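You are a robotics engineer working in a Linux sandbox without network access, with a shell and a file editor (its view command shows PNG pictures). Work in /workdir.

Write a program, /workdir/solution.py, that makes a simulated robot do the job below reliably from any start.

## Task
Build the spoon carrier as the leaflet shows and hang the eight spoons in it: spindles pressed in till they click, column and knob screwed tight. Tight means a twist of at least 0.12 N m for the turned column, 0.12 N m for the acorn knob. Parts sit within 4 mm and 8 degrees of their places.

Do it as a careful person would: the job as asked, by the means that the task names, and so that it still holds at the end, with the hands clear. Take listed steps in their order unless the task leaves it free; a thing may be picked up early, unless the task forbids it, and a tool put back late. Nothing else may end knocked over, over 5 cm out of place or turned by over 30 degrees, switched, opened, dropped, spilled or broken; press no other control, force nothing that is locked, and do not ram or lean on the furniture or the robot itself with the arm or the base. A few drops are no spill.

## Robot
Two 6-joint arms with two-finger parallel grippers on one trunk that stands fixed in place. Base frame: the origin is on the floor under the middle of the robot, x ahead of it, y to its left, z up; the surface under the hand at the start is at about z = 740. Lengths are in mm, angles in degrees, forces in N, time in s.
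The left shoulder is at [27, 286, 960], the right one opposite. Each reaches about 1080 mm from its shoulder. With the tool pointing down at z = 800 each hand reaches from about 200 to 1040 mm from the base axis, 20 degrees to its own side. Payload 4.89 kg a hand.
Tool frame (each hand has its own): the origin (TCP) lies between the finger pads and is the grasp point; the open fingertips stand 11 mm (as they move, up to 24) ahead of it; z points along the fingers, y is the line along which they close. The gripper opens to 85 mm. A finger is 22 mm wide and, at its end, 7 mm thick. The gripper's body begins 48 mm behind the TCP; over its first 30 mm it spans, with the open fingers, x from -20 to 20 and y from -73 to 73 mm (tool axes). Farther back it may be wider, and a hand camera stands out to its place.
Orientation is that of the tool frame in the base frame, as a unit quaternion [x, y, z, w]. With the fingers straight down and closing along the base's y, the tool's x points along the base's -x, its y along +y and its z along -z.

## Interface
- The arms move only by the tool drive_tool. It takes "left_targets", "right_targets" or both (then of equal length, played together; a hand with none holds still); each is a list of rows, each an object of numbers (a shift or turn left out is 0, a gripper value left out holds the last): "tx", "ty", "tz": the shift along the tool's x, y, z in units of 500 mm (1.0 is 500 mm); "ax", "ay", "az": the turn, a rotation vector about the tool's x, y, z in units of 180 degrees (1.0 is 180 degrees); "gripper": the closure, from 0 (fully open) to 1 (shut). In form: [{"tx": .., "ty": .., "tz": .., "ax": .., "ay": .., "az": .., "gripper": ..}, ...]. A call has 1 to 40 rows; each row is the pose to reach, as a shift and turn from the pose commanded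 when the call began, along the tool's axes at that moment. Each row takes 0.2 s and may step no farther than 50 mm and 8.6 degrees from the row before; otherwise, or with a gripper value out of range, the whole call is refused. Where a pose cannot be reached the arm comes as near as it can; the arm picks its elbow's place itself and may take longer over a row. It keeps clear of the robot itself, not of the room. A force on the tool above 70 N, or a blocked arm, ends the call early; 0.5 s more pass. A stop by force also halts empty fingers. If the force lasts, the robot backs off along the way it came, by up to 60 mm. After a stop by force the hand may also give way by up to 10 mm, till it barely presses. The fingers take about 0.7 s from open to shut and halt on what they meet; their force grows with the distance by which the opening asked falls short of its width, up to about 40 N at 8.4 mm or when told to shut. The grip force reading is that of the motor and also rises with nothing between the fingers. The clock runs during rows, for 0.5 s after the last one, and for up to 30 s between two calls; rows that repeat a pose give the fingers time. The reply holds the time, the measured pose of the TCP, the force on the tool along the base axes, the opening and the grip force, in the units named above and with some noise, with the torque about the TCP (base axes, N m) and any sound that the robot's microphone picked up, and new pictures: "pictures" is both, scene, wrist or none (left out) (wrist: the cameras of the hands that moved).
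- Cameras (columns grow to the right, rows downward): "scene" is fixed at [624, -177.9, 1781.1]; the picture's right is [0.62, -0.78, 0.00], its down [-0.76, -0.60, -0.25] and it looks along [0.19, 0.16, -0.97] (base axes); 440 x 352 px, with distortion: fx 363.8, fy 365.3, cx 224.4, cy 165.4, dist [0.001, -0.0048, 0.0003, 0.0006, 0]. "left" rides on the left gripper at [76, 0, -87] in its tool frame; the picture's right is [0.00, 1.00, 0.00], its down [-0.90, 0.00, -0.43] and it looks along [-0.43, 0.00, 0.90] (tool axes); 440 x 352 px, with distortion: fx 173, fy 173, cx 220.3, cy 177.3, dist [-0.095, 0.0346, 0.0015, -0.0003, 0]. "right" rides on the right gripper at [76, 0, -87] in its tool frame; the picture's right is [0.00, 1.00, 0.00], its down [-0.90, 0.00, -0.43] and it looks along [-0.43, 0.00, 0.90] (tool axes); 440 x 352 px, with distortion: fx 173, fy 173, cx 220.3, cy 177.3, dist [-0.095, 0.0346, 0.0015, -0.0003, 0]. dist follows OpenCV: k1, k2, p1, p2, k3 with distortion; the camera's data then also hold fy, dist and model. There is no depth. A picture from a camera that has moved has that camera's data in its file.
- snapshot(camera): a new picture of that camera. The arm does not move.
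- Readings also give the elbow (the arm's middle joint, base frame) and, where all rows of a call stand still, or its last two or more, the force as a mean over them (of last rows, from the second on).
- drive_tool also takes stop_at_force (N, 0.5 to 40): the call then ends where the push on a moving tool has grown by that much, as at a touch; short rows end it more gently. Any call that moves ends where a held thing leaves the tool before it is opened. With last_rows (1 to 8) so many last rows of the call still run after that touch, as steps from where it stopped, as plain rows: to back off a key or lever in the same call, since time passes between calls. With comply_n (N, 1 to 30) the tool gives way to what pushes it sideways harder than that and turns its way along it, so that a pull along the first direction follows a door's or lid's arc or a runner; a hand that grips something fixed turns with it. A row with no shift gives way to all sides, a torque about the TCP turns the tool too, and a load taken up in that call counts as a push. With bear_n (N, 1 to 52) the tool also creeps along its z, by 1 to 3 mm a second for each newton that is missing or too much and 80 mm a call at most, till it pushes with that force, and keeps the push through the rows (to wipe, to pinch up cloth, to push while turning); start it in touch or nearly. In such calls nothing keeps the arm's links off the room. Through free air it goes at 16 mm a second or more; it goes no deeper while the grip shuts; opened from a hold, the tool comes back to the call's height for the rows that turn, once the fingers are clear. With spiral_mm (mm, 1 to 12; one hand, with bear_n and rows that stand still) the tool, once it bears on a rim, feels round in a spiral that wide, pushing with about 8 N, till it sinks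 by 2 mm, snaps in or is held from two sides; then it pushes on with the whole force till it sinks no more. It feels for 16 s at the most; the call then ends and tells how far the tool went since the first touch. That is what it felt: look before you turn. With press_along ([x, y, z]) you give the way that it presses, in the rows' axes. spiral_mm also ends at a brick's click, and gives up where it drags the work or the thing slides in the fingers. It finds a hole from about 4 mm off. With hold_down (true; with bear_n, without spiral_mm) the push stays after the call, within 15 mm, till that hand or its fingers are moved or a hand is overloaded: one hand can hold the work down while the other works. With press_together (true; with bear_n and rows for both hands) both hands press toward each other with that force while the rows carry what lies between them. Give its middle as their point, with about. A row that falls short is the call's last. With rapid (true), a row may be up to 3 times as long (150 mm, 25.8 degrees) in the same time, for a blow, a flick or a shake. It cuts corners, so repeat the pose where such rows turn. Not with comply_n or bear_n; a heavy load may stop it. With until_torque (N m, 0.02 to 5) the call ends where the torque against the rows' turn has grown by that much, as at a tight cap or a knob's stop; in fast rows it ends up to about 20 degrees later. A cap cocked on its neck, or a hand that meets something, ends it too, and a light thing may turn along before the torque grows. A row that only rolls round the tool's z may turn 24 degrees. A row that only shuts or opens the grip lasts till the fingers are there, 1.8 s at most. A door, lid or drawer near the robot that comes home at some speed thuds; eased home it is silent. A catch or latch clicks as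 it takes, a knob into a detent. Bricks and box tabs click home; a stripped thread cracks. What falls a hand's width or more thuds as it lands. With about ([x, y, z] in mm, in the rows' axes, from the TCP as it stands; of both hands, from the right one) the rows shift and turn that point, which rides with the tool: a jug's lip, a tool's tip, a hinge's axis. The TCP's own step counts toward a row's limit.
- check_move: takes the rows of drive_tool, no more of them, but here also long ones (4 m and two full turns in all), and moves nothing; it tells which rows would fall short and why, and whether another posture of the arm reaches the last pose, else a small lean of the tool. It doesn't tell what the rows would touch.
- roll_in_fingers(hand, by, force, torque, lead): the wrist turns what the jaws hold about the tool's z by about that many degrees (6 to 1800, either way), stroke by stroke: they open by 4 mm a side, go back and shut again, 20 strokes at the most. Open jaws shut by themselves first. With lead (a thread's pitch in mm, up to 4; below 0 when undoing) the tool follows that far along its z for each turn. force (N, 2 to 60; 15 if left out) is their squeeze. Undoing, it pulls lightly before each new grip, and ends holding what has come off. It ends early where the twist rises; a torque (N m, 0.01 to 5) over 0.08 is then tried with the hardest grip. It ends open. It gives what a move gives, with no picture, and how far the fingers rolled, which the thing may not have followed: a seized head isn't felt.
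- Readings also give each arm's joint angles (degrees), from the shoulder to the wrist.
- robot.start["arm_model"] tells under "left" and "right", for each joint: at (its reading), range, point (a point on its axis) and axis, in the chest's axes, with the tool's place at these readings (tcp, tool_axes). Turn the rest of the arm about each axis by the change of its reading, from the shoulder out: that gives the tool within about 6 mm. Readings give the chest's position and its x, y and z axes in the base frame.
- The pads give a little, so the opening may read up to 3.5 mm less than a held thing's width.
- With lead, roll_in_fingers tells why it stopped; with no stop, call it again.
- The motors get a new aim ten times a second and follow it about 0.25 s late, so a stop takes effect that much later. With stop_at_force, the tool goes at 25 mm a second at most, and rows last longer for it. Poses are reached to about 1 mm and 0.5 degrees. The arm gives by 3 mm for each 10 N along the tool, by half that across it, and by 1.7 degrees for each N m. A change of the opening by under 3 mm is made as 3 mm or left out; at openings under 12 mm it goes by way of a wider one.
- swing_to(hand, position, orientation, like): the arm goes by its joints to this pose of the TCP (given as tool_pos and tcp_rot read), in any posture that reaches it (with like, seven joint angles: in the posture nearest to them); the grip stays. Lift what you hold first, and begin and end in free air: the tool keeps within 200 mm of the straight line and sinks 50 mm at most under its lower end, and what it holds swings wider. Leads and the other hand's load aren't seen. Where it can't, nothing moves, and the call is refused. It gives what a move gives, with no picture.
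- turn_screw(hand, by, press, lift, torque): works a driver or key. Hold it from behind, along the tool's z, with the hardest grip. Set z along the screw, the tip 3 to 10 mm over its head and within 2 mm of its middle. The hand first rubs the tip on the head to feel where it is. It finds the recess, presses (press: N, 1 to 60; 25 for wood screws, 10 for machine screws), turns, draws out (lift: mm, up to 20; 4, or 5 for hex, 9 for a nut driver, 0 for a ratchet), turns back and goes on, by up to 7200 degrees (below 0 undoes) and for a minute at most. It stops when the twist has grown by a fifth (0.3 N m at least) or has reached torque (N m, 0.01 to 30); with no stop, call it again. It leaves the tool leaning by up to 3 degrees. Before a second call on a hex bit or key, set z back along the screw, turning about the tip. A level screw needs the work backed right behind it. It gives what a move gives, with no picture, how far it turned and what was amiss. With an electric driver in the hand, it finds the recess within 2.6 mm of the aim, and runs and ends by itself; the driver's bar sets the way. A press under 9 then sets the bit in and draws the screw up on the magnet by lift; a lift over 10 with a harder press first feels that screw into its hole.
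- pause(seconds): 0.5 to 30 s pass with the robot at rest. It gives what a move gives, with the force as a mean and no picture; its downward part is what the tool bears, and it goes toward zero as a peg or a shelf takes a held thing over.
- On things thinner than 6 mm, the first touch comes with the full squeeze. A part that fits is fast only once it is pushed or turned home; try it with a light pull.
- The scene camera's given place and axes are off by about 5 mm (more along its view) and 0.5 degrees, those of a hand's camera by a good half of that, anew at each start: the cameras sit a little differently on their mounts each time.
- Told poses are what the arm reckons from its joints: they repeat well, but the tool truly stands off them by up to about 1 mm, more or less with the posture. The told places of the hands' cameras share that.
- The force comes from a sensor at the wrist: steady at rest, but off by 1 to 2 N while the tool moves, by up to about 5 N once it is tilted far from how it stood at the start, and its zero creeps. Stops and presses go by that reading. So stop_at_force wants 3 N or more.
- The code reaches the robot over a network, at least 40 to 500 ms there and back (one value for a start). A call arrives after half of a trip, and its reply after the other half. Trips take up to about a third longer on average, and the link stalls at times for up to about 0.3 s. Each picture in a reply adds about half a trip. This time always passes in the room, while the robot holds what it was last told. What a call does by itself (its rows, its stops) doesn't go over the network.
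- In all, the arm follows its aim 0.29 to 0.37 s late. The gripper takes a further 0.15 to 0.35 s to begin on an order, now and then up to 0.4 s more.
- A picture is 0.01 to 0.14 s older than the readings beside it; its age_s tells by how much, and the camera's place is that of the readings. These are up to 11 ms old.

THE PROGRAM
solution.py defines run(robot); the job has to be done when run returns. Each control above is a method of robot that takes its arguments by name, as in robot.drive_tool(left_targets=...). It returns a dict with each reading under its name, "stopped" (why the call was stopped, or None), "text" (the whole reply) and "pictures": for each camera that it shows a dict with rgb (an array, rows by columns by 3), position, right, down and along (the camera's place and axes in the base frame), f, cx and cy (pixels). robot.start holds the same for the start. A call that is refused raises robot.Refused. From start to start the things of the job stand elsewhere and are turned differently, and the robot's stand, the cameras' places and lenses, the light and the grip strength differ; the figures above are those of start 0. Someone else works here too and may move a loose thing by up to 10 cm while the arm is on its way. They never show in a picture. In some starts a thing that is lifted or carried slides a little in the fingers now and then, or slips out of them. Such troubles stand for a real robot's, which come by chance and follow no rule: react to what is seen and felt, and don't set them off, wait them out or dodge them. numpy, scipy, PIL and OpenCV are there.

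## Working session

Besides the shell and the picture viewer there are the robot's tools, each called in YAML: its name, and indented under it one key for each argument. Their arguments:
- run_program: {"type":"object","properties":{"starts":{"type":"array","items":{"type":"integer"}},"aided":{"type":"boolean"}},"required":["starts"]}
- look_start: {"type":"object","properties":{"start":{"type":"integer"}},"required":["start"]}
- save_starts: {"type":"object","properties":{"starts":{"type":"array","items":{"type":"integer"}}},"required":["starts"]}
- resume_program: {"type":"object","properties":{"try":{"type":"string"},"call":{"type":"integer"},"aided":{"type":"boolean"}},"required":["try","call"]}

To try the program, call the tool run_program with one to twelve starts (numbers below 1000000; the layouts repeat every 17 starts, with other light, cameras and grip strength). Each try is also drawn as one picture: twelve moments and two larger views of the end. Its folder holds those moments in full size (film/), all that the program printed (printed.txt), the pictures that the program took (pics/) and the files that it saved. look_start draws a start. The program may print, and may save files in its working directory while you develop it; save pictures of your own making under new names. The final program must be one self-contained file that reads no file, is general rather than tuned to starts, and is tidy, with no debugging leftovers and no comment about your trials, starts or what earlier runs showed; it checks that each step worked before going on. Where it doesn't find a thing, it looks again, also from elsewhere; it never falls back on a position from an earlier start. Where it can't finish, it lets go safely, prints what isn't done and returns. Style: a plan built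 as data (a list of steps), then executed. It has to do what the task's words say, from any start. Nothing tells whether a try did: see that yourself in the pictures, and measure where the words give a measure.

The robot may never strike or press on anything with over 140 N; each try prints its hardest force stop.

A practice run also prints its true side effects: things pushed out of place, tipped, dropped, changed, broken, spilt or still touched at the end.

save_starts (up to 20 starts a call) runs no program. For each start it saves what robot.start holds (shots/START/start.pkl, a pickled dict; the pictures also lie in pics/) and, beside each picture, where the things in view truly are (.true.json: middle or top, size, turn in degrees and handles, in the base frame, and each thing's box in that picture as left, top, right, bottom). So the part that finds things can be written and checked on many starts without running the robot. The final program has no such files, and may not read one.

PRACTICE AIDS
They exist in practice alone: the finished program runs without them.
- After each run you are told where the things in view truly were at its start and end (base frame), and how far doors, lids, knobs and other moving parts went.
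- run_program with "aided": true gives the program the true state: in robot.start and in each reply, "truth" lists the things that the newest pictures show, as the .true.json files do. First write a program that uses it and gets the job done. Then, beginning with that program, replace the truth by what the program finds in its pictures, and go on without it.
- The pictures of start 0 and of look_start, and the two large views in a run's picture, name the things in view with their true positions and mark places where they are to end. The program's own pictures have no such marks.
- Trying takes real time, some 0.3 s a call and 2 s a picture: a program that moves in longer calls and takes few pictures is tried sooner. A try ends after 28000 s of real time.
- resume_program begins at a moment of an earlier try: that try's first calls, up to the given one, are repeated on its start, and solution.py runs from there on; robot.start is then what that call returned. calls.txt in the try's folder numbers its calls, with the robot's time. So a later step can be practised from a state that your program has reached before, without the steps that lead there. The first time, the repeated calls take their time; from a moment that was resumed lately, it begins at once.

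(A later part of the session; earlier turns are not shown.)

```bash
cd /workdir && ls -la . src tmp | head -100 && wc -l src/*.py && cat build.sh && cat src/a_base.py src/b_robot.py src/c_view.py
```

```text
.:
total 204
drwxr-xr-x  9 agent agent  4096 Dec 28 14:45 .
drwxr-xr-x 22 root  root   4096 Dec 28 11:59 ..
drwxr-xr-x  2 agent agent  4096 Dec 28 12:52 __pycache__
-rw-r--r--  1 agent agent    41 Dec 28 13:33 build.sh
-rw-r--r--  1 agent agent  1660 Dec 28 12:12 cal1.py
-rw-r--r--  1 agent agent   231 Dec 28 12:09 crop.py
-rw-r--r--  1 agent agent   324 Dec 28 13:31 data.py
-rw-r--r--  1 agent agent  1667 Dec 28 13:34 dims.py
-rw-r--r--  1 agent agent  3142 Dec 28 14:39 fake.py
-rw-r--r--  1 agent agent  1016 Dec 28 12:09 kin.py
-rw-r--r--  1 agent agent  2934 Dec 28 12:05 lib0.py
-rw-r--r--  1 agent agent  4531 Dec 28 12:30 lib1.py
-rw-r--r--  1 agent agent   481 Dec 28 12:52 lib2.py
-rw-r--r--  1 agent agent   753 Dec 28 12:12 m2.py
-rw-r--r--  1 agent agent  1006 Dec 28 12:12 m3.py
-rw-r--r--  1 agent agent   446 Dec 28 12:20 m4.py
-rw-r--r--  1 agent agent  1311 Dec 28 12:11 meas.py
-rw-r--r--  1 agent agent   726 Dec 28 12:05 mont.py
drwxr-xr-x  2 agent agent  4096 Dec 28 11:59 pics
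drwxr-xr-x 39 agent agent  4096 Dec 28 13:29 runs
drwxr-xr-x 19 agent agent  4096 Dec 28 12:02 shots
-rw-r--r--  1 agent agent 63739 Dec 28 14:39 sol.py
-rw-r--r--  1 agent agent  1609 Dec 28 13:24 solution.py
drwxr-xr-x  2 agent agent  4096 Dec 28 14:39 src
drwxr-xr-x  3 agent agent  4096 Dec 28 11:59 start0
-rw-r--r--  1 agent agent  1083 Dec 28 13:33 t1.py
-rw-r--r--  1 agent agent  1517 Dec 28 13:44 t2.py
-rw-r--r--  1 agent agent   679 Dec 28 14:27 t3.py
-rw-r--r--  1 agent agent  1042 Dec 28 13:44 t4.py
-rw-r--r--  1 agent agent  1226 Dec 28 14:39 t5.py
-rw-r--r--  1 agent agent  1672 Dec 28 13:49 t6.py
-rw-r--r--  1 agent agent   954 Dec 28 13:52 t7.py
-rw-r--r--  1 agent agent   887 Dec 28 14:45 t8.py
drwxr-xr-x  2 agent agent  4096 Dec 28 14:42 tmp
-rw-r--r--  1 agent agent   941 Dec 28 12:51 tt.py

src:
total 84
drwxr-xr-x 2 agent agent  4096 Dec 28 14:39 .
drwxr-xr-x 9 agent agent  4096 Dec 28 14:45 ..
-rw-r--r-- 1 agent agent  2758 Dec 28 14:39 a_base.py
-rw-r--r-- 1 agent agent  4359 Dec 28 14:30 b_robot.py
-rw-r--r-- 1 agent agent  8038 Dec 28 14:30 c_view.py
-rw-r--r-- 1 agent agent  9070 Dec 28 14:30 d_parts.py
-rw-r--r-- 1 agent agent  6696 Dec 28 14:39 e_fit.py
-rw-r--r-- 1 agent agent 14261 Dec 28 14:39 f_plan.py
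-rw-r--r-- 1 agent agent  3868 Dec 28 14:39 g_arm.py
-rw-r--r-- 1 agent agent 14689 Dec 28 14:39 h_job.py

tmp:
total 18428
drwxr-xr-x 2 agent agent    4096 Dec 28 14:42 .
drwxr-xr-x 9 agent agent    4096 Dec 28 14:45 ..
-rw-r--r-- 1 agent agent 2285628 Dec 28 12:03 a.png
-rw-r--r-- 1 agent agent 2463399 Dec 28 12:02 all1.png
-rw-r--r-- 1 agent agent 2165159 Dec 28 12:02 all2.png
-rw-r--r-- 1 agent agent     176 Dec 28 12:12 calL0.npy
-rw-r--r-- 1 agent agent    4774 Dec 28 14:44 f1.txt
-rw-r--r-- 1 agent agent    4741 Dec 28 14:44 f2.txt
-rw-r--r-- 1 agent agent 1755356 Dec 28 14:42 m.png
-rw-r--r-- 1 agent agent 2842139 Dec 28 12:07 m1.png
-rw-r--r-- 1 agent agent 2683162 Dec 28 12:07 m2.png
-rw-r--r-- 1 agent agent 2425492 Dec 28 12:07 m3.png
-rw-r--r-- 1 agent agent 2160536 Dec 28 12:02 s0.png
-rw-r--r-- 1 agent agent    2989 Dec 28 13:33 trims.pkl
-rw-r--r-- 1 agent agent    4519 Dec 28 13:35 trims2.pkl
-rw-r--r-- 1 agent agent   25398 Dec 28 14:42 worlds.pkl
  103 src/a_base.py
   91 src/b_robot.py
  155 src/c_view.py
  220 src/d_parts.py
  125 src/e_fit.py
  266 src/f_plan.py
   98 src/g_arm.py
  338 src/h_job.py
 1396 total
cd /workdir; cat src/[a-z]_*.py > sol.py
"""Builds the spoon carrier from its leaflet and hangs the eight spoons in it.

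Lengths are in mm, angles in degrees, forces in N. A pose is a 4 x 4 matrix, and
the geometry functions take stacks of poses as well. Each part has its origin at
the middle of its lower end and its z along its axis.
"""
import itertools
from dataclasses import dataclass, field

import cv2
import numpy as np
from scipy.optimize import least_squares, linear_sum_assignment
from scipy.spatial import cKDTree
from scipy.spatial.transform import Rotation

TABLE = 740.0
HANDS = {"left": 1.0, "right": -1.0}
X, Y, Z = np.eye(3)
RANDOM = np.random.default_rng(0)


class Trouble(Exception):
    """An attempt went wrong; the step may be tried again."""


# ---------------------------------------------------------------- poses

def norm(v):
    return np.linalg.norm(v, axis=-1)


def unit(v):
    return v / np.maximum(norm(v), 1e-9)[..., None]


def dot(a, b):
    return (a * b).sum(-1)


def pose(place=(0, 0, 0), axes=np.eye(3)):
    place, axes = np.asarray(place, float), np.asarray(axes, float)
    out = np.zeros(np.broadcast_shapes(place.shape[:-1], axes.shape[:-2]) + (4, 4))
    out[..., :3, :3], out[..., :3, 3], out[..., 3, 3] = axes, place, 1
    return out


def spin(vector):
    """The pose turned by a rotation vector."""
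    vector = np.asarray(vector, float)
    axes = Rotation.from_rotvec(np.radians(vector).reshape(-1, 3)).as_matrix()
    return pose(axes=axes.reshape(vector.shape[:-1] + (3, 3)))


def turn(axis, angle):
    return spin(np.multiply.outer(angle, axis))


def shift(axis, length):
    return pose(np.multiply.outer(length, axis))


def inverse(T):
    axes = np.swapaxes(T[..., :3, :3], -1, -2)
    return pose(-(axes @ T[..., :3, 3:])[..., 0], axes)


def at(T):
    return T[..., :3, 3]


def apply(T, points):
    return points @ np.swapaxes(T[..., :3, :3], -1, -2) + T[..., None, :3, 3]


def rotation_vector(T):
    vector = Rotation.from_matrix(T[..., :3, :3].reshape(-1, 3, 3)).as_rotvec(degrees=True)
    return vector.reshape(T.shape[:-2] + (3,))


def bearing(v):
    return np.degrees(np.arctan2(v[..., 1], v[..., 0]))


def slant(v):
    """The angle between a unit vector and the vertical."""
    return np.degrees(np.arccos(np.clip(v[..., 2], -1, 1)))


def wrap(angle, period=360):
    return (angle + period / 2) % period - period / 2


def grid(*ranges):
    """All combinations of the given values, one array for each range."""
    return [a.ravel() for a in np.meshgrid(*ranges, indexing="ij")]


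def ring(radius, height, count=24, start=0.0):
    a = np.radians(start + np.arange(count) * 360 / count)
    return np.stack([radius * np.cos(a), radius * np.sin(a), np.full(count, float(height))], -1)


DOWN = turn(Y, 180)


# ---------------------------------------------------------------- the robot's build

CAMERA = np.array([76.0, 0.0, -87.0])
JOINT_LOW = np.array([-165, -90, 8, -60, 12, -172.0])
JOINT_HIGH = np.array([165, 108, 158, 268, 165, 172.0])


def fingertip(gap):
    """How far the fingertips stand ahead of the TCP."""
    return np.sqrt(57.5 ** 2 - (gap / 2 - 5.5) ** 2) - 33


def corners(xs, ys, zs):
    return np.stack(grid(xs, ys, zs), -1).astype(float)


def finger_pieces(gap):
    """Convex pieces that cover the gripper as its own camera sees it."""
    tip, half = fingertip(gap), gap / 2
    pad = corners([-11, 11], [half, half + 8], [tip, tip - 38])
    heel = corners([-14, 14], [half + 1, half + 22], [tip - 41, tip - 50])
    links = np.r_[heel, corners([-14, 14], [4, 70], [-62])]
    finger = [pad, np.r_[pad[1::2], heel, corners([-8, 8], [half + 12], [tip - 15])], links]
    return finger + [piece * [1, -1, 1] for piece in finger] + [corners([-20, 20], [-45, 45], [-52, -62])]


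def hand_spheres(gap):
    """Spheres (x, y, z, radius) that cover the gripper and its camera."""
    tip, half = fingertip(gap), gap / 2
    finger = [(x, half + 4, tip - back, 4) for x in (-7, 0, 7) for back in (4, 11, 18)]
    finger += [(x, half + 7, tip - back, 7) for x in (-4, 4) for back in (25, 34)]
    finger += [(0, y, z, 14) for y, z in np.linspace((half + 12, tip - 47), (44 + 0.35 * half, -56), 3)]
    finger += [(0, 26, -68, 22), (0, 42 + 0.25 * half, -68, 22)]
    body = [(0, 0, -68, 22), (0, 0, -112, 40), (0, 0, -150, 44), (0, 0, -195, 48), (48, 0, -100, 24), (82, 0, -98, 32)]
    return np.r_[finger, np.multiply(finger, (1, -1, 1, 1)), body]


def shoulder(hand):
    return np.array([60, 420 * HANDS[hand], 960])


@dataclass
class Posture:
    """How an arm stands for a stack of tool poses."""
    possible: np.ndarray
    strain: np.ndarray
    roll: np.ndarray
    links: np.ndarray


def posture(hand, tools):
    side, way = HANDS[hand], tools[..., :3, 2]
    wrist = at(tools) - 242 * way - shoulder(hand)
    swing = np.radians(bearing(wrist)) + side * np.arcsin(np.minimum(134 / norm(wrist[..., :2]), 1))
    out = np.stack([np.cos(swing), np.sin(swing), 0 * swing], -1)
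    across = np.cross(Z, out)
    link = unit(np.cross(way, across))
    knuckle = wrist - 100 * link
    ahead, up = dot(knuckle, out), knuckle[..., 2]
    stretch = np.hypot(ahead, up)
    bend = np.arccos(np.clip((stretch ** 2 - 425 ** 2 - 392 ** 2) / (2 * 425 * 392), -1, 1))
    lift = np.arctan2(ahead, up) - np.arctan2(392 * np.sin(bend), 425 + 392 * np.cos(bend))
    pitch = lift + bend - np.arctan2(dot(link, out), link[..., 2])
    roll = -side * np.arctan2(dot(np.cross(tools[..., :3, 0], link), way), -dot(link, tools[..., :3, 0]))
    angles = np.degrees(np.stack([-side * swing, lift, bend, pitch + np.pi / 2,
                                  np.pi / 2 + side * np.arcsin(dot(way, across).clip(-1, 1)), roll], -1))
    angles[..., 3] = wrap(angles[..., 3] - 104) + 104
    spare = np.minimum(angles - JOINT_LOW, JOINT_HIGH - angles)
    elbow = 425 * (np.sin(lift)[..., None] * out + np.cos(lift)[..., None] * Z)
    forearm = ahead[..., None] * out + up[..., None] * Z
    links = [wrist, knuckle, (wrist + knuckle) / 2, (knuckle + forearm) / 2]
    links += [forearm + t * (elbow - forearm) for t in (0, 0.15, 0.3, 0.45, 0.6)]
    strain = ((1 - spare / (25, 10, 22, 25, 30, 12)).clip(0) ** 2).sum(-1) * 2
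    return Posture((spare > 0).all(-1), strain, angles[..., 5], np.stack(links, -2) + shoulder(hand))


def between(hand, start, end, stride=None, swing=None, shares=None):
    """Poses on the straight way from start to end, rolling the way that the wrist allows."""
    axis = np.cross(start[:3, 2], end[:3, 2])
    tilt = unit(axis) * np.degrees(np.arctan2(norm(axis), start[:3, 2] @ end[:3, 2]))
    twist = bearing((inverse(spin(tilt) @ start) @ end)[:3, 0])
    rolls = posture(hand, np.array([start, end])).roll
    twist += 360 * round((HANDS[hand] * (rolls[0] - rolls[1]) - twist) / 360)
    if shares is None:
        count = max(1, norm(at(end) - at(start)) / stride, np.hypot(norm(tilt), twist) / swing)
        shares = np.linspace(0, 1, int(np.ceil(count)) + 1)[1:]
    poses = turn(tilt, shares) @ start @ turn(Z, shares * twist)
    poses[:, :3, 3] = at(start) + np.outer(shares, at(end) - at(start))
    return poses


# ---------------------------------------------------------------- pictures

AREA = (560.0, 1240.0, -720.0, 780.0)


def blur(image, sigma):
    return cv2.GaussianBlur(image, (0, 0), sigma) if sigma > 0.3 else image


def lookup(image, uv):
    """The image's values at pixel positions of any shape; zero outside."""
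    flat = np.ascontiguousarray(uv, np.float32).reshape(-1, uv.shape[-2], 2)
    values = cv2.remap(image, flat, None, cv2.INTER_LINEAR)
    return values.reshape(uv.shape[:-1] + image.shape[2:])


def plane(area, height, cell):
    """The points of a level raster: rows along x, columns along y."""
    x, y = np.meshgrid(np.arange(*area[:2], cell), np.arange(*area[2:], cell), indexing="ij")
    return np.stack([x, y, np.full_like(x, height)], -1)


class View:
    """One picture of a hand camera, as maps of how much each pixel looks like a material."""

    def __init__(self, picture, tool, gap, trim=np.zeros(6), table_colour=None):
        self.picture, self.tool = picture, tool
        self.rgb = picture["rgb"].astype(np.float32)
        self.set_trim(trim)
        fingers = self.silhouette([apply(tool, piece) for piece in finger_pieces(gap)])
        self.open = 1 - cv2.dilate(fingers, np.ones((5, 5) if trim.any() else (13, 13)))
        uv = self.project(plane((640, 1080, -650, 700), TABLE, 10))
        seen = lookup(self.rgb, uv)[lookup(self.open, uv) > 0.9]
        seen = seen / seen.mean(1, keepdims=True).clip(1)
        if table_colour is None:
            table_colour = np.median(seen, 0)
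        for _ in range(8):
            alike = seen[norm(seen - table_colour) < 0.06]
            table_colour = np.median(alike, 0) if len(alike) > 30 else table_colour
        self.table_colour = table_colour
        even = self.rgb / table_colour.astype(np.float32)
        grey = even.mean(2)
        light = blur(grey * self.open, 5) / (blur(self.open, 5) + 1e-3) + 10
        red, yellow = (even[..., 0] - even[..., 1]) / light, (even[..., 1] - even[..., 2]) / light
        bright = grey / light - 1
        self.grey = grey
        self.maps = {
            "walnut": np.clip((red - 0.6 * yellow) / 0.17, -0.3, 1),
            "boxwood": np.clip((yellow - 0.8 * np.abs(red)) / 0.25, -0.3, 1),
            "pine": np.clip((yellow - 0.5 * red + 0.15 * bright) / 0.13, -0.3, 1),
            "cherry": np.clip((red + yellow) / 0.3, -0.3, 1),
            "paper": np.clip(-(red + yellow) / 0.3, 0, 1),
            "brass": np.clip((blur(yellow - 0.5 * red, 0.8) - blur(yellow - 0.5 * red, 3.5)) / 0.12, -0.3, 1.5),
            "table": 1 - np.clip(np.hypot(blur(red, 1), blur(yellow, 1)) / 0.07 - 1.2, 0, 1),
        }

    def set_trim(self, trim):
        """Corrects the camera's told pose by a shift and a turn in its own axes."""
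        told = pose(self.picture["position"],
                    np.transpose([self.picture[k] for k in ("right", "down", "along")]))
        self.camera = told @ pose(trim[:3]) @ spin(trim[3:])
        self.eye = at(self.camera)

    def project(self, points):
        p = self.picture
        q = (points - self.eye) @ self.camera[:3, :3]
        depth = np.maximum(q[..., 2], 0.4 * np.hypot(q[..., 0], q[..., 1]) + 1e-6)
        x, y = q[..., 0] / depth, q[..., 1] / depth
        r2 = x * x + y * y
        k1, k2, p1, p2, k3 = p["dist"]
        gain = np.maximum(1 + r2 * (k1 + r2 * (k2 + r2 * k3)), 0.7)
        return np.stack([p["cx"] + p["f"] * (x * gain + 2 * p1 * x * y + p2 * (r2 + 2 * x * x)),
                         p["cy"] + p["fy"] * (y * gain + 2 * p2 * x * y + p1 * (r2 + 2 * y * y))], -1)

    def silhouette(self, pieces, zoom=1):
        mask = np.zeros(np.multiply(self.rgb.shape[:2], zoom), np.float32)
        for piece in pieces:
            corners = ((self.project(piece) + 0.5) * zoom - 0.5) * 16
            cv2.fillConvexPoly(mask, cv2.convexHull(corners.round().astype(np.int32)), 1, shift=4)
        return mask

    def outline(self, pieces):
        """Samples of a body's outline: the body's point, the pixels from it to the edge, the edge's normal."""
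        zoom = 3
        mask = self.silhouette(pieces, zoom).astype(np.uint8)
        points, pixels, normals = np.concatenate(pieces), [np.zeros((0, 2))], [np.zeros((0, 2))]
        loops = [c[:, 0] for c in cv2.findContours(mask, cv2.RETR_EXTERNAL, cv2.CHAIN_APPROX_NONE)[0]]
        stride = max(3, sum(map(len, loops)) // 140)
        for loop in loops:
            along = unit(np.roll(loop, -4, 0) - np.roll(loop, 4, 0))[::stride]
            pixels.append((loop[::stride] + 0.5) / zoom - 0.5)
            normals.append(along[:, ::-1] * [-1, 1])
        pixels, normals = np.concatenate(pixels), np.concatenate(normals)
        projected = self.project(points)
        nearest = cKDTree(projected).query(pixels)[1]
        return points[nearest], pixels - projected[nearest], normals


def calibrate(views):
    """Finds how a hand camera sits on its mount: the table's grain must coincide in all its views."""
    cell, tile, search = 2.0, 32, 8
    raster = plane(AREA, TABLE, cell)
    trim = np.zeros(6)
    for _ in range(2):
        grains = []
        for view in views:
            view.set_trim(trim)
            uv = view.project(raster)
            steep = unit(view.eye - raster)[..., 2] > 0.62
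            bare = (lookup(view.maps["table"] * view.open, uv) > 0.7) & steep
            bare = cv2.erode(bare.astype(np.float32), np.ones((5, 5)))
            shade = np.log(lookup(view.grey, uv) + 10)
            grain = blur(shade, 0.9) - blur(shade * bare, 3.5) / (blur(bare, 3.5) + 1e-4)
            grains.append((np.tanh(grain / 0.04) * bare, bare))
        matches = []
        corners = grid(*[np.arange(search, n - tile - search, tile * 3 // 4) for n in raster.shape[:2]])
        for (a, b), (i, j) in itertools.product(itertools.combinations(range(len(views)), 2), zip(*corners)):
            patch = np.s_[i:i + tile, j:j + tile]
            if (grains[a][1][patch] * grains[b][1][patch]).mean() < 0.6:
                continue
            around = grains[b][0][i - search:i + tile + search, j - search:j + tile + search]
            likeness = cv2.matchTemplate(around, grains[a][0][patch], cv2.TM_CCOEFF_NORMED)
            _, best, _, (col, row) = cv2.minMaxLoc(likeness)
            if best < 0.5 or not (0 < row < 2 * search and 0 < col < 2 * search):
                continue
            c = likeness[row - 1:row + 2, col - 1:col + 2]
            cross = (c[0, 2] + c[2, 0] - c[0, 0] - c[2, 2]) / 4
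            curve = np.array([[2 * best - c[0, 1] - c[2, 1], cross], [cross, 2 * best - c[1, 0] - c[1, 2]]])
            if np.linalg.eigvalsh(curve)[0] < 0.005:
                continue
            offset = np.linalg.solve(curve, [(c[2, 1] - c[0, 1]) / 2, (c[1, 2] - c[1, 0]) / 2])
            middle = raster[i + tile // 2, j + tile // 2]
            other = middle + np.append(offset + [row - search, col - search], 0) * cell
            matches.append((a, b, middle, other, np.linalg.cholesky(curve / (1.1 - best)).T))
        if len(matches) < 25:
            raise Trouble("too little of the table was seen to calibrate a camera")
        first, second, here, there, weight = map(np.array, zip(*matches))
        cameras = np.array([view.camera for view in views])
        told = cameras @ inverse(pose(trim[:3]) @ spin(trim[3:]))
        rays = [apply(inverse(cameras[k]), p[:, None])[:, 0] for k, p in ((first, here), (second, there))]

        def mismatch(guess):
            ends = []
            for k, ray in zip((first, second), rays):
                camera = (told @ pose(guess[:3]) @ spin(guess[3:]))[k]
                way = (camera[:, :3, :3] @ ray[..., None])[..., 0]
                ends.append(at(camera) + way * ((TABLE - at(camera)[:, 2]) / way[:, 2])[:, None])
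            return np.r_[(weight @ (ends[0] - ends[1])[:, :2, None]).ravel(), guess * ([0.1] * 3 + [1] * 3)]

        trim = least_squares(mismatch, trim, loss="cauchy", f_scale=0.5).x
    for view in views:
        view.set_trim(trim)
    return trim
```

```bash
cd /workdir && cat src/d_parts.py src/e_fit.py
```

```text
# ---------------------------------------------------------------- the things

@dataclass
class Layer:
    """What is seen of one material: the outline of convex pieces, or small spots."""
    material: str
    pieces: list = field(default_factory=list)
    spots: np.ndarray = None
    weight: float = 1.0


@dataclass
class Grasp:
    """The tool's pose in a part's frame, the width gripped, the opening to come with, and a cost."""
    pose: np.ndarray
    width: float
    opening: float
    cost: float


@dataclass(eq=False)
class Kind:
    """A sort of thing.

    solids: upright blocks (half length, half width, radius around them, bottom, top) that contain it.
    slack: how far a fit may shift and turn it at rest; sure: the score from which it counts as seen.
    rests: its poses above a point of the table; period: the turn after which it looks the same (0: any).
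    """
    name: str
    layers: list
    solids: list
    slack: tuple
    sure: float
    rests: list = field(default_factory=lambda: [pose()])
    period: float = 0
    grasps: list = field(default_factory=list)

    def __post_init__(self):
        self.material = self.layers[0].material
        self.pieces = [piece for layer in self.layers for piece in layer.pieces]
        points = np.concatenate(self.pieces)
        self.points = points[np.unique((points // 11).astype(int), axis=0, return_index=True)[1]]
        self.length = points[:, 2].max()
        self.middle = shift(Z, self.length / 2)
        self.size = norm(points - at(self.middle)).max()
        self.turns = turn(Z, np.arange(0, 360, self.period or 15))


@dataclass(eq=False)
class Thing:
    """A thing where it was last known to be; one that stands in another moves with it."""
    kind: Kind
    local: np.ndarray
    holder: object = None
    lost: bool = False
    fast: bool = False

    @property
    def pose(self):
        return self.local if self.holder is None else self.holder.pose @ self.local

    @property
    def middle(self):
        return at(self.pose @ self.kind.middle)

    def put(self, T, holder=None):
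        self.local, self.holder, self.lost = T if holder is None else inverse(holder.pose) @ T, holder, False


@dataclass(eq=False)
class Seat:
    """A place for a part in a holder, or on the table if there is none.

    The part comes in from rise above it, can first touch at depth above it, and is in within play of it.
    """
    holder: Thing
    local: np.ndarray
    rise: float = 40
    depth: float = 6
    play: float = 5

    @property
    def pose(self):
        return self.local if self.holder is None else self.holder.pose @ self.local


def lathe(*profile, squash=1.0):
    """The convex pieces of a turned body from its (height, radius) pairs."""
    count = 4 * int(max(4, max(r for _, r in profile) / 6))
    return [np.concatenate([ring(r, s, count) for s, r in np.linspace(a, b, 2 + int(abs(b[0] - a[0]) / 12))])
            * [squash, 1, 1] for a, b in zip(profile, profile[1:])]


def slab(xs, ys, zs):
    """A box as one convex piece, with points along its edges."""
    limits = (xs, ys, zs)
    return [np.concatenate([corners(*[np.linspace(*r, 2 + int((r[1] - r[0]) / 10)) if i == k else r
                                      for i, r in enumerate(limits)]) for k in range(3)])]


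def moved(pieces, *poses):
    return [apply(T, piece) for T in poses for piece in pieces]


def circles(radii, height, start):
    return np.concatenate([ring(r, height, 8, start) for r in radii])


def lying(height, length, pitch=0):
    """The rest of a thing on its side, with its -x up."""
    return shift(Z, height) @ turn(Y, 90 - pitch) @ shift(Z, -length / 2)


def grasp(tilt, height, width, ahead, aside=0, room=16, cost=0):
    """The point of the part's axis at height lies at (aside, 0, ahead) in a tool that leans by tilt from that axis."""
    return Grasp(shift(Z, height) @ turn(Y, tilt) @ DOWN @ pose((-aside, 0, -ahead)), width, width + room, cost)


def side_grasp(tilt, height, width, depth, aside=0, **more):
    """A grasp of a lying part whose fingers reach only depth below its axis."""
    sine, cosine = np.sin(np.radians(abs(tilt))), np.cos(np.radians(tilt))
    ahead = fingertip(width) - (depth - (11 - aside) * cosine) / sine
    return grasp(tilt, height, width, ahead, aside * np.sign(tilt), **more)


def hub_grasps(*tilts):
    return [grasp(t, 12 + abs(t) / 33, 30, 23.7, -np.clip(t / 2, -9, 9), cost=abs(t - tilts[0]) / 15) for t in tilts]


FOOT = Kind(
    "foot",
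    [Layer("walnut", lathe((7.5, 58.6), (12.5, 58.6)) + lathe((12.5, 20), (36, 20))),
     Layer("paper", lathe((36, 4), (52, 4)), weight=0.5)],
    solids=[(0, 0, 62, 0, 14), (0, 0, 20, 0, 36), (0, 0, 4, 0, 52)], slack=(4, 4, 0, 0, 0, 0), sure=0.27,
    grasps=[grasp(t, 29, 40, 12, -4 * np.sign(t), room=20, cost=abs(t) / 30) for t in (0, 15, 28, 40, -15, -28)])

COLUMN = Kind(
    "column",
    [Layer("walnut", lathe((0, 15), (9, 15), (15, 11), (22, 12.5), (31, 13.3), (40, 12.8), (52, 10.5), (62, 9.5),
                           (66, 11), (68, 10), (76, 15), (79, 15), (79, 7), (141, 7), (141, 5.2), (162, 5.2))),
     Layer("paper", lathe((162, 4), (177, 4)), weight=0.2)],
    solids=[(0, 0, 15, 0, 79), (0, 0, 7, 79, 141), (0, 0, 5, 141, 177)], slack=(12, 4, 5, 0, 5, 4), sure=0.22,
    rests=[lying(15, 177), lying(28, 177)],
    grasps=[side_grasp(t, height, width, 12.5, cost=cost + abs(abs(t) - 50) / 30)
            for height, width, cost in ((34, 27, 0), (102, 14, 2)) for t in (-38, -48, -60, -75, -90, -110, 75, 110)])

SLOTTED = Kind(
    "slotted wheel",
    [Layer("walnut", lathe((0, 82.5), (10, 82.5)) + lathe((10, 15), (22, 15))),
     Layer("brass", spots=circles((60, 68, 76), 10.5, 22.5))],
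    solids=[(0, 0, 83, 0, 10), (0, 0, 15, 0, 22)], slack=(4, 4, 0, 0, 0, 7), sure=0.33, period=45,
    grasps=hub_grasps(33, 27, 42, 0))

SMALL = Kind(
    "small wheel",
    [Layer("walnut", lathe((0, 52), (10, 52)) + lathe((10, 15), (22, 15))),
     Layer("brass", spots=circles((28, 44), 10.5, 0))],
    solids=[(0, 0, 52, 0, 10), (0, 0, 15, 0, 22)], slack=(4, 4, 0, 0, 0, 7), sure=0.33, period=45,
    grasps=hub_grasps(0, 14, 28, -14))

SPINDLE = Kind(
    "spindle",
    [Layer("boxwood", lathe((0, 4.5), (10, 4.5), (10, 6.5), (14, 5.5), (24, 7), (38, 4.5), (44, 6.5), (48, 4.5),
                            (52, 6.2), (58, 6.2), (61, 5), (61, 3.1), (66, 3.1), (69, 1.5)))],
    solids=[(0, 0, 6.5, 0, 61), (0, 0, 3, 61, 69)], slack=(4, 3, 0, 0, 0, 7), sure=0.17, rests=[lying(7, 69)],
    grasps=[grasp(t, 52, 12.5, 12.5, room=10, cost=abs(t) / 20) for t in (0, -10, 10, -20, 20, -30)]
    + [side_grasp(t, 50, 12.5, 5, 4, room=12, cost=4) for t in (-62, -80, 70)])

KNOB = Kind(
    "knob",
    [Layer("boxwood", lathe((0, 12), (5, 12), (5, 10), (8, 10), (13, 13.6), (24, 13.6), (31, 9), (35, 2.5), (38, 2)))],
    solids=[(0, 0, 13.6, 0, 29), (0, 0, 6, 29, 38)], slack=(4, 4, 0, 0, 0, 15), sure=0.17,
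    rests=[lying(13.3, 38), pose()],
    grasps=[side_grasp(t, 18, 27, 11.5, cost=abs(abs(t) - 60) / 30) for t in (-48, -60, -72, -88, -112, 48, 60, 72, 112)]
    + [grasp(t, 18, 27, 15) for t in (0, 20)])

BOWL = slab((-2.5, 2.5), (-10.5, 10.5), (85, 91)) + moved(
    lathe((91, 7), (96, 12.5), (103, 15), (109, 15.5), (116, 14.6), (123, 11.5), (128, 6.5), (130, 2), squash=0.26),
    shift(X, -2))

SPOON = Kind(
    "spoon",
    [Layer("boxwood", lathe((0, 3), (4, 6), (85, 6), squash=0.42) + BOWL)],
    solids=[(0, 3.5, 2.5, 0, 85), (0, 11.5, 4, 85, 130)], slack=(5, 3, 0, 0, 0, 4), sure=0.2,
    rests=[lying(4, 130)], period=360,
    grasps=[grasp(t, 108, 31, 12, 2, room=13, cost=abs(t + 5) / 20) for t in (-5, 6, -14, -22, -30, -38)])

BLOCK = Kind(
    "spindle block", [Layer("pine", slab((-120, 120), (-41.5, 41.5), (0, 15.5)))],
    solids=[(120, 42, 0, 0, 16), (80, 0, 4, 0, 28)], slack=(4, 4, 0, 0, 0, 3), sure=0.22, period=180)

RACK = Kind(
    "spoon rack", [Layer("cherry", slab((-48.4, 48.4), (-120.2, 120.2), (0, 109)))],
    solids=[(49, 121, 0, 0, 109)], slack=(4, 4, 0, 0, 0, 3), sure=0.17, period=180)

LEAFLET = Kind(
    "leaflet",
    [Layer("paper", slab((0, 3), (-210, 210), (0, 40)), weight=0.3),
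     Layer("paper", slab((0, 3), (-210, 210), (0, 300)))],
    solids=[(4, 212, 0, 0, 310)], slack=(5, 35, 0, 0, 0, 2), sure=0.2, rests=[turn(Y, 30)], period=180)

EIGHTHS = np.arange(8) * 45.0

# For each part: its holder in the carrier, its seats there, and their rise, depth and play.
ASSEMBLY = {
    COLUMN: (FOOT, [shift(Z, 41)], 30, 11, 5),
    SLOTTED: (FOOT, [shift(Z, 115)], 118, 98, 6),
    SPINDLE: (SLOTTED, pose(ring(41.5, 2, 8, 22.5)), 78, 8, 4),
    SMALL: (SLOTTED, [shift(Z, 61)], 58, 37, 4.5),
    KNOB: (FOOT, [shift(Z, 207)], 26, 6, 3),
    SPOON: (SLOTTED, turn(Z, EIGHTHS) @ pose((-70.5, 0, -76)), 102, 86, 10),
}

# The same for the parts that come standing in a holder; a spoon's hollow faces its -x.
SUPPLY = {
    SPINDLE: (BLOCK, pose(corners([-15, 23, 61, 99], [-21, 21], [7])), 75, 9, 4),
    SPOON: (RACK, pose(corners([-28, 28], [-84, -28, 28, 84], [24])), 105, 85, 10),
}


# ---------------------------------------------------------------- finding and measuring

def fit(layers, start, views, spread, about=None, firmness=0.004):
    """Moves a model till its outlines and studs lie on the pictures; returns its pose and a score.

    spread holds the uncertainty of the three shifts and three turns in the frame about.
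    """
    about = pose(at(start)) if about is None else about
    spread = np.array(spread, float)
    free = spread > 0
    mean, cover = np.zeros(free.sum()), np.eye(free.sum())

    def poses(guesses):
        full = np.zeros((len(guesses), 6))
        full[:, free] = guesses * spread[free]
        return about @ pose(full[:, :3]) @ spin(full[:, 3:]) @ inverse(about) @ start

    for sigma, reach in ((2.2, 2.4), (1.2, 1.5), (0.7, 1.1)):
        now, probes = poses(mean[None])[0], []
        for view, layer in itertools.product(views, layers):
            if layer.pieces:
                points, offsets, normals = view.outline([apply(now, piece) for piece in layer.pieces])
            else:
                points, offsets, normals = apply(now, layer.spots), np.zeros((len(layer.spots), 2)), None
            seen = lookup(view.open, (view.project(points) + offsets)[None])[0] > 0.9 if len(points) else []
            if np.sum(seen) >= 4:
                probes.append((view, blur(view.maps[layer.material], sigma if layer.pieces else sigma - 0.6),
                               apply(inverse(now), points[seen]), offsets[seen],
                               None if normals is None else normals[seen] * reach,
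                               layer.weight * np.mean(seen)))
        if not probes:
            return start, 0.0

        def score(guesses):
            total, candidates = 0, poses(guesses)
            for view, image, points, offsets, across, weight in probes:
                uv = view.project(apply(candidates, points)) + offsets
                value = lookup(image, uv) if across is None else lookup(image, uv - across) - lookup(image, uv + across)
                total = total + weight * value.mean(1)
            return total / sum(probe[-1] for probe in probes)

        for _ in range(6):
            guesses = RANDOM.multivariate_normal(mean, cover, 50 * len(mean))
            best = guesses[np.argsort(firmness * dot(guesses, guesses) - score(guesses))[:6 * len(mean)]]
            cover = 0.3 * cover + 0.7 * (best - mean).T @ (best - mean) / len(best)
            mean = best.mean(0)
        cover = 2 * cover + 0.002 * np.eye(len(mean))
    return poses(mean[None])[0], float(score(mean[None])[0])


def upright(T):
    return slant(T[..., :3, 2]) < 45


def refine(kind, start, views):
    """Fits a thing that rests on the table."""
    level = pose(at(start @ kind.middle)) @ turn(Z, bearing(start[:3, 1]) - 90)
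    return fit(kind.layers, start, views, kind.slack, level)


def level_map(views, masks, material, raster):
    """How much each point of a raster looks like a material, over all views that show it."""
    total = weight = 0
    for view, mask in zip(views, masks):
        uv = view.project(raster)
        share = lookup(mask, uv) * unit(view.eye - raster)[..., 2] ** 6
        total, weight = total + share * lookup(view.maps[material], uv), weight + share
    return (total / (weight + 0.02)).astype(np.float32)


def unhidden(views, things):
    pieces = [piece for thing in things for piece in moved(thing.kind.pieces, thing.pose)]
    return [view.open * (1 - cv2.dilate(view.silhouette(pieces), np.ones((5, 5)))) for view in views]


def template(pieces, half, cell, rim):
    """Weights that compare a body, seen from above, with a rim around it."""
    inside = np.zeros((2 * half + 1,) * 2, np.uint8)
    for piece in pieces:
        hull = cv2.convexHull(((piece[:, 1::-1] / cell + half) * 16).round().astype(np.int32))
        cv2.fillConvexPoly(inside, hull, 1, shift=4)
    depth, away = (cv2.distanceTransform(mask, cv2.DIST_L2, 3) * cell for mask in (inside, 1 - inside))
    band, border = (depth > 0) & (depth < 4 * rim), (away > 0) & (away < rim)
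    return (band / band.sum() - border / border.sum()).astype(np.float32)


def search(kind, views, others, area, rests=None):
    """The likeliest pose of a thing within an area of the table, and its score."""
    cell, rim = (2.0, 7) if kind.material == "boxwood" else (3.0, 9)
    distinct = ({"walnut", "boxwood"}, {"walnut", "pine"})
    masks = unhidden(views, [thing for thing in others if {kind.material, thing.kind.material} not in distinct])
    guesses = []
    for rest in rests or kind.rests:
        pieces = moved(kind.layers[0].pieces, rest)
        half = int((norm(np.concatenate(pieces)[:, :2]).max() + rim) / cell) + 2
        level = 0 if kind is LEAFLET else pieces[0][:, 2].max() if upright(rest) else at(rest)[2]
        raster = plane(np.add(area, np.multiply([-1, 1, -1, 1], half * cell)), TABLE + level, cell)
        image = level_map(views, masks, kind.material, raster)
        period = kind.period if upright(rest) else 360
        yaws = np.zeros(1) if period < 90 else np.arange(-period / 2, period / 2, max(3, 200 / half))
        scores = np.array([cv2.matchTemplate(image, template(moved(pieces, turn(Z, yaw)), half, cell, rim),
                                             cv2.TM_CCORR) for yaw in yaws])
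        nudges = turn(Z, [-15, 0, 15]) if period == 45 else shift(X, [-20, 0, 20]) if kind is COLUMN else [pose()]
        for _ in range(4):
            k, i, j = np.unravel_index(scores.argmax(), scores.shape)
            place = pose(raster[i + half, j + half] - level * Z) @ turn(Z, yaws[k])
            guesses += [(scores[k, i, j], place @ nudge @ rest) for nudge in nudges]
            alike = np.abs(wrap(yaws - yaws[k], max(period, 90))) < 40
            scores[alike, max(i - 10, 0):i + 11, max(j - 10, 0):j + 11] = -1
    best = max(score for score, _ in guesses)
    fits = [refine(kind, T, views) + (score,) for score, T in guesses if score >= min(best, 0.6 * best)]
    return max(fits, key=lambda f: f[1] + f[2] / 2)[:2]


def front_edge(views, things):
    """A frame on the table's front edge, its x pointing onto the table."""
    cell = 4.0
    raster = plane((500, 760, -500, 500), TABLE, cell)
    step = np.diff(blur(level_map(views, unhidden(views, things), "table", raster), 1.5), axis=0)
    xs, slopes = grid(np.arange(540, 720, 2.0), np.linspace(-0.2, 0.2, 41))
    rows = (xs[:, None] + slopes[:, None] * raster[0, :, 1] - raster[0, 0, 0]) / cell - 0.5
    best = lookup(step, np.stack(np.broadcast_arrays(np.arange(step.shape[1]), rows), -1)).sum(1).argmax()
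    return pose((xs[best], 0, TABLE)) @ turn(Z, -np.degrees(np.arctan(slopes[best])))
```

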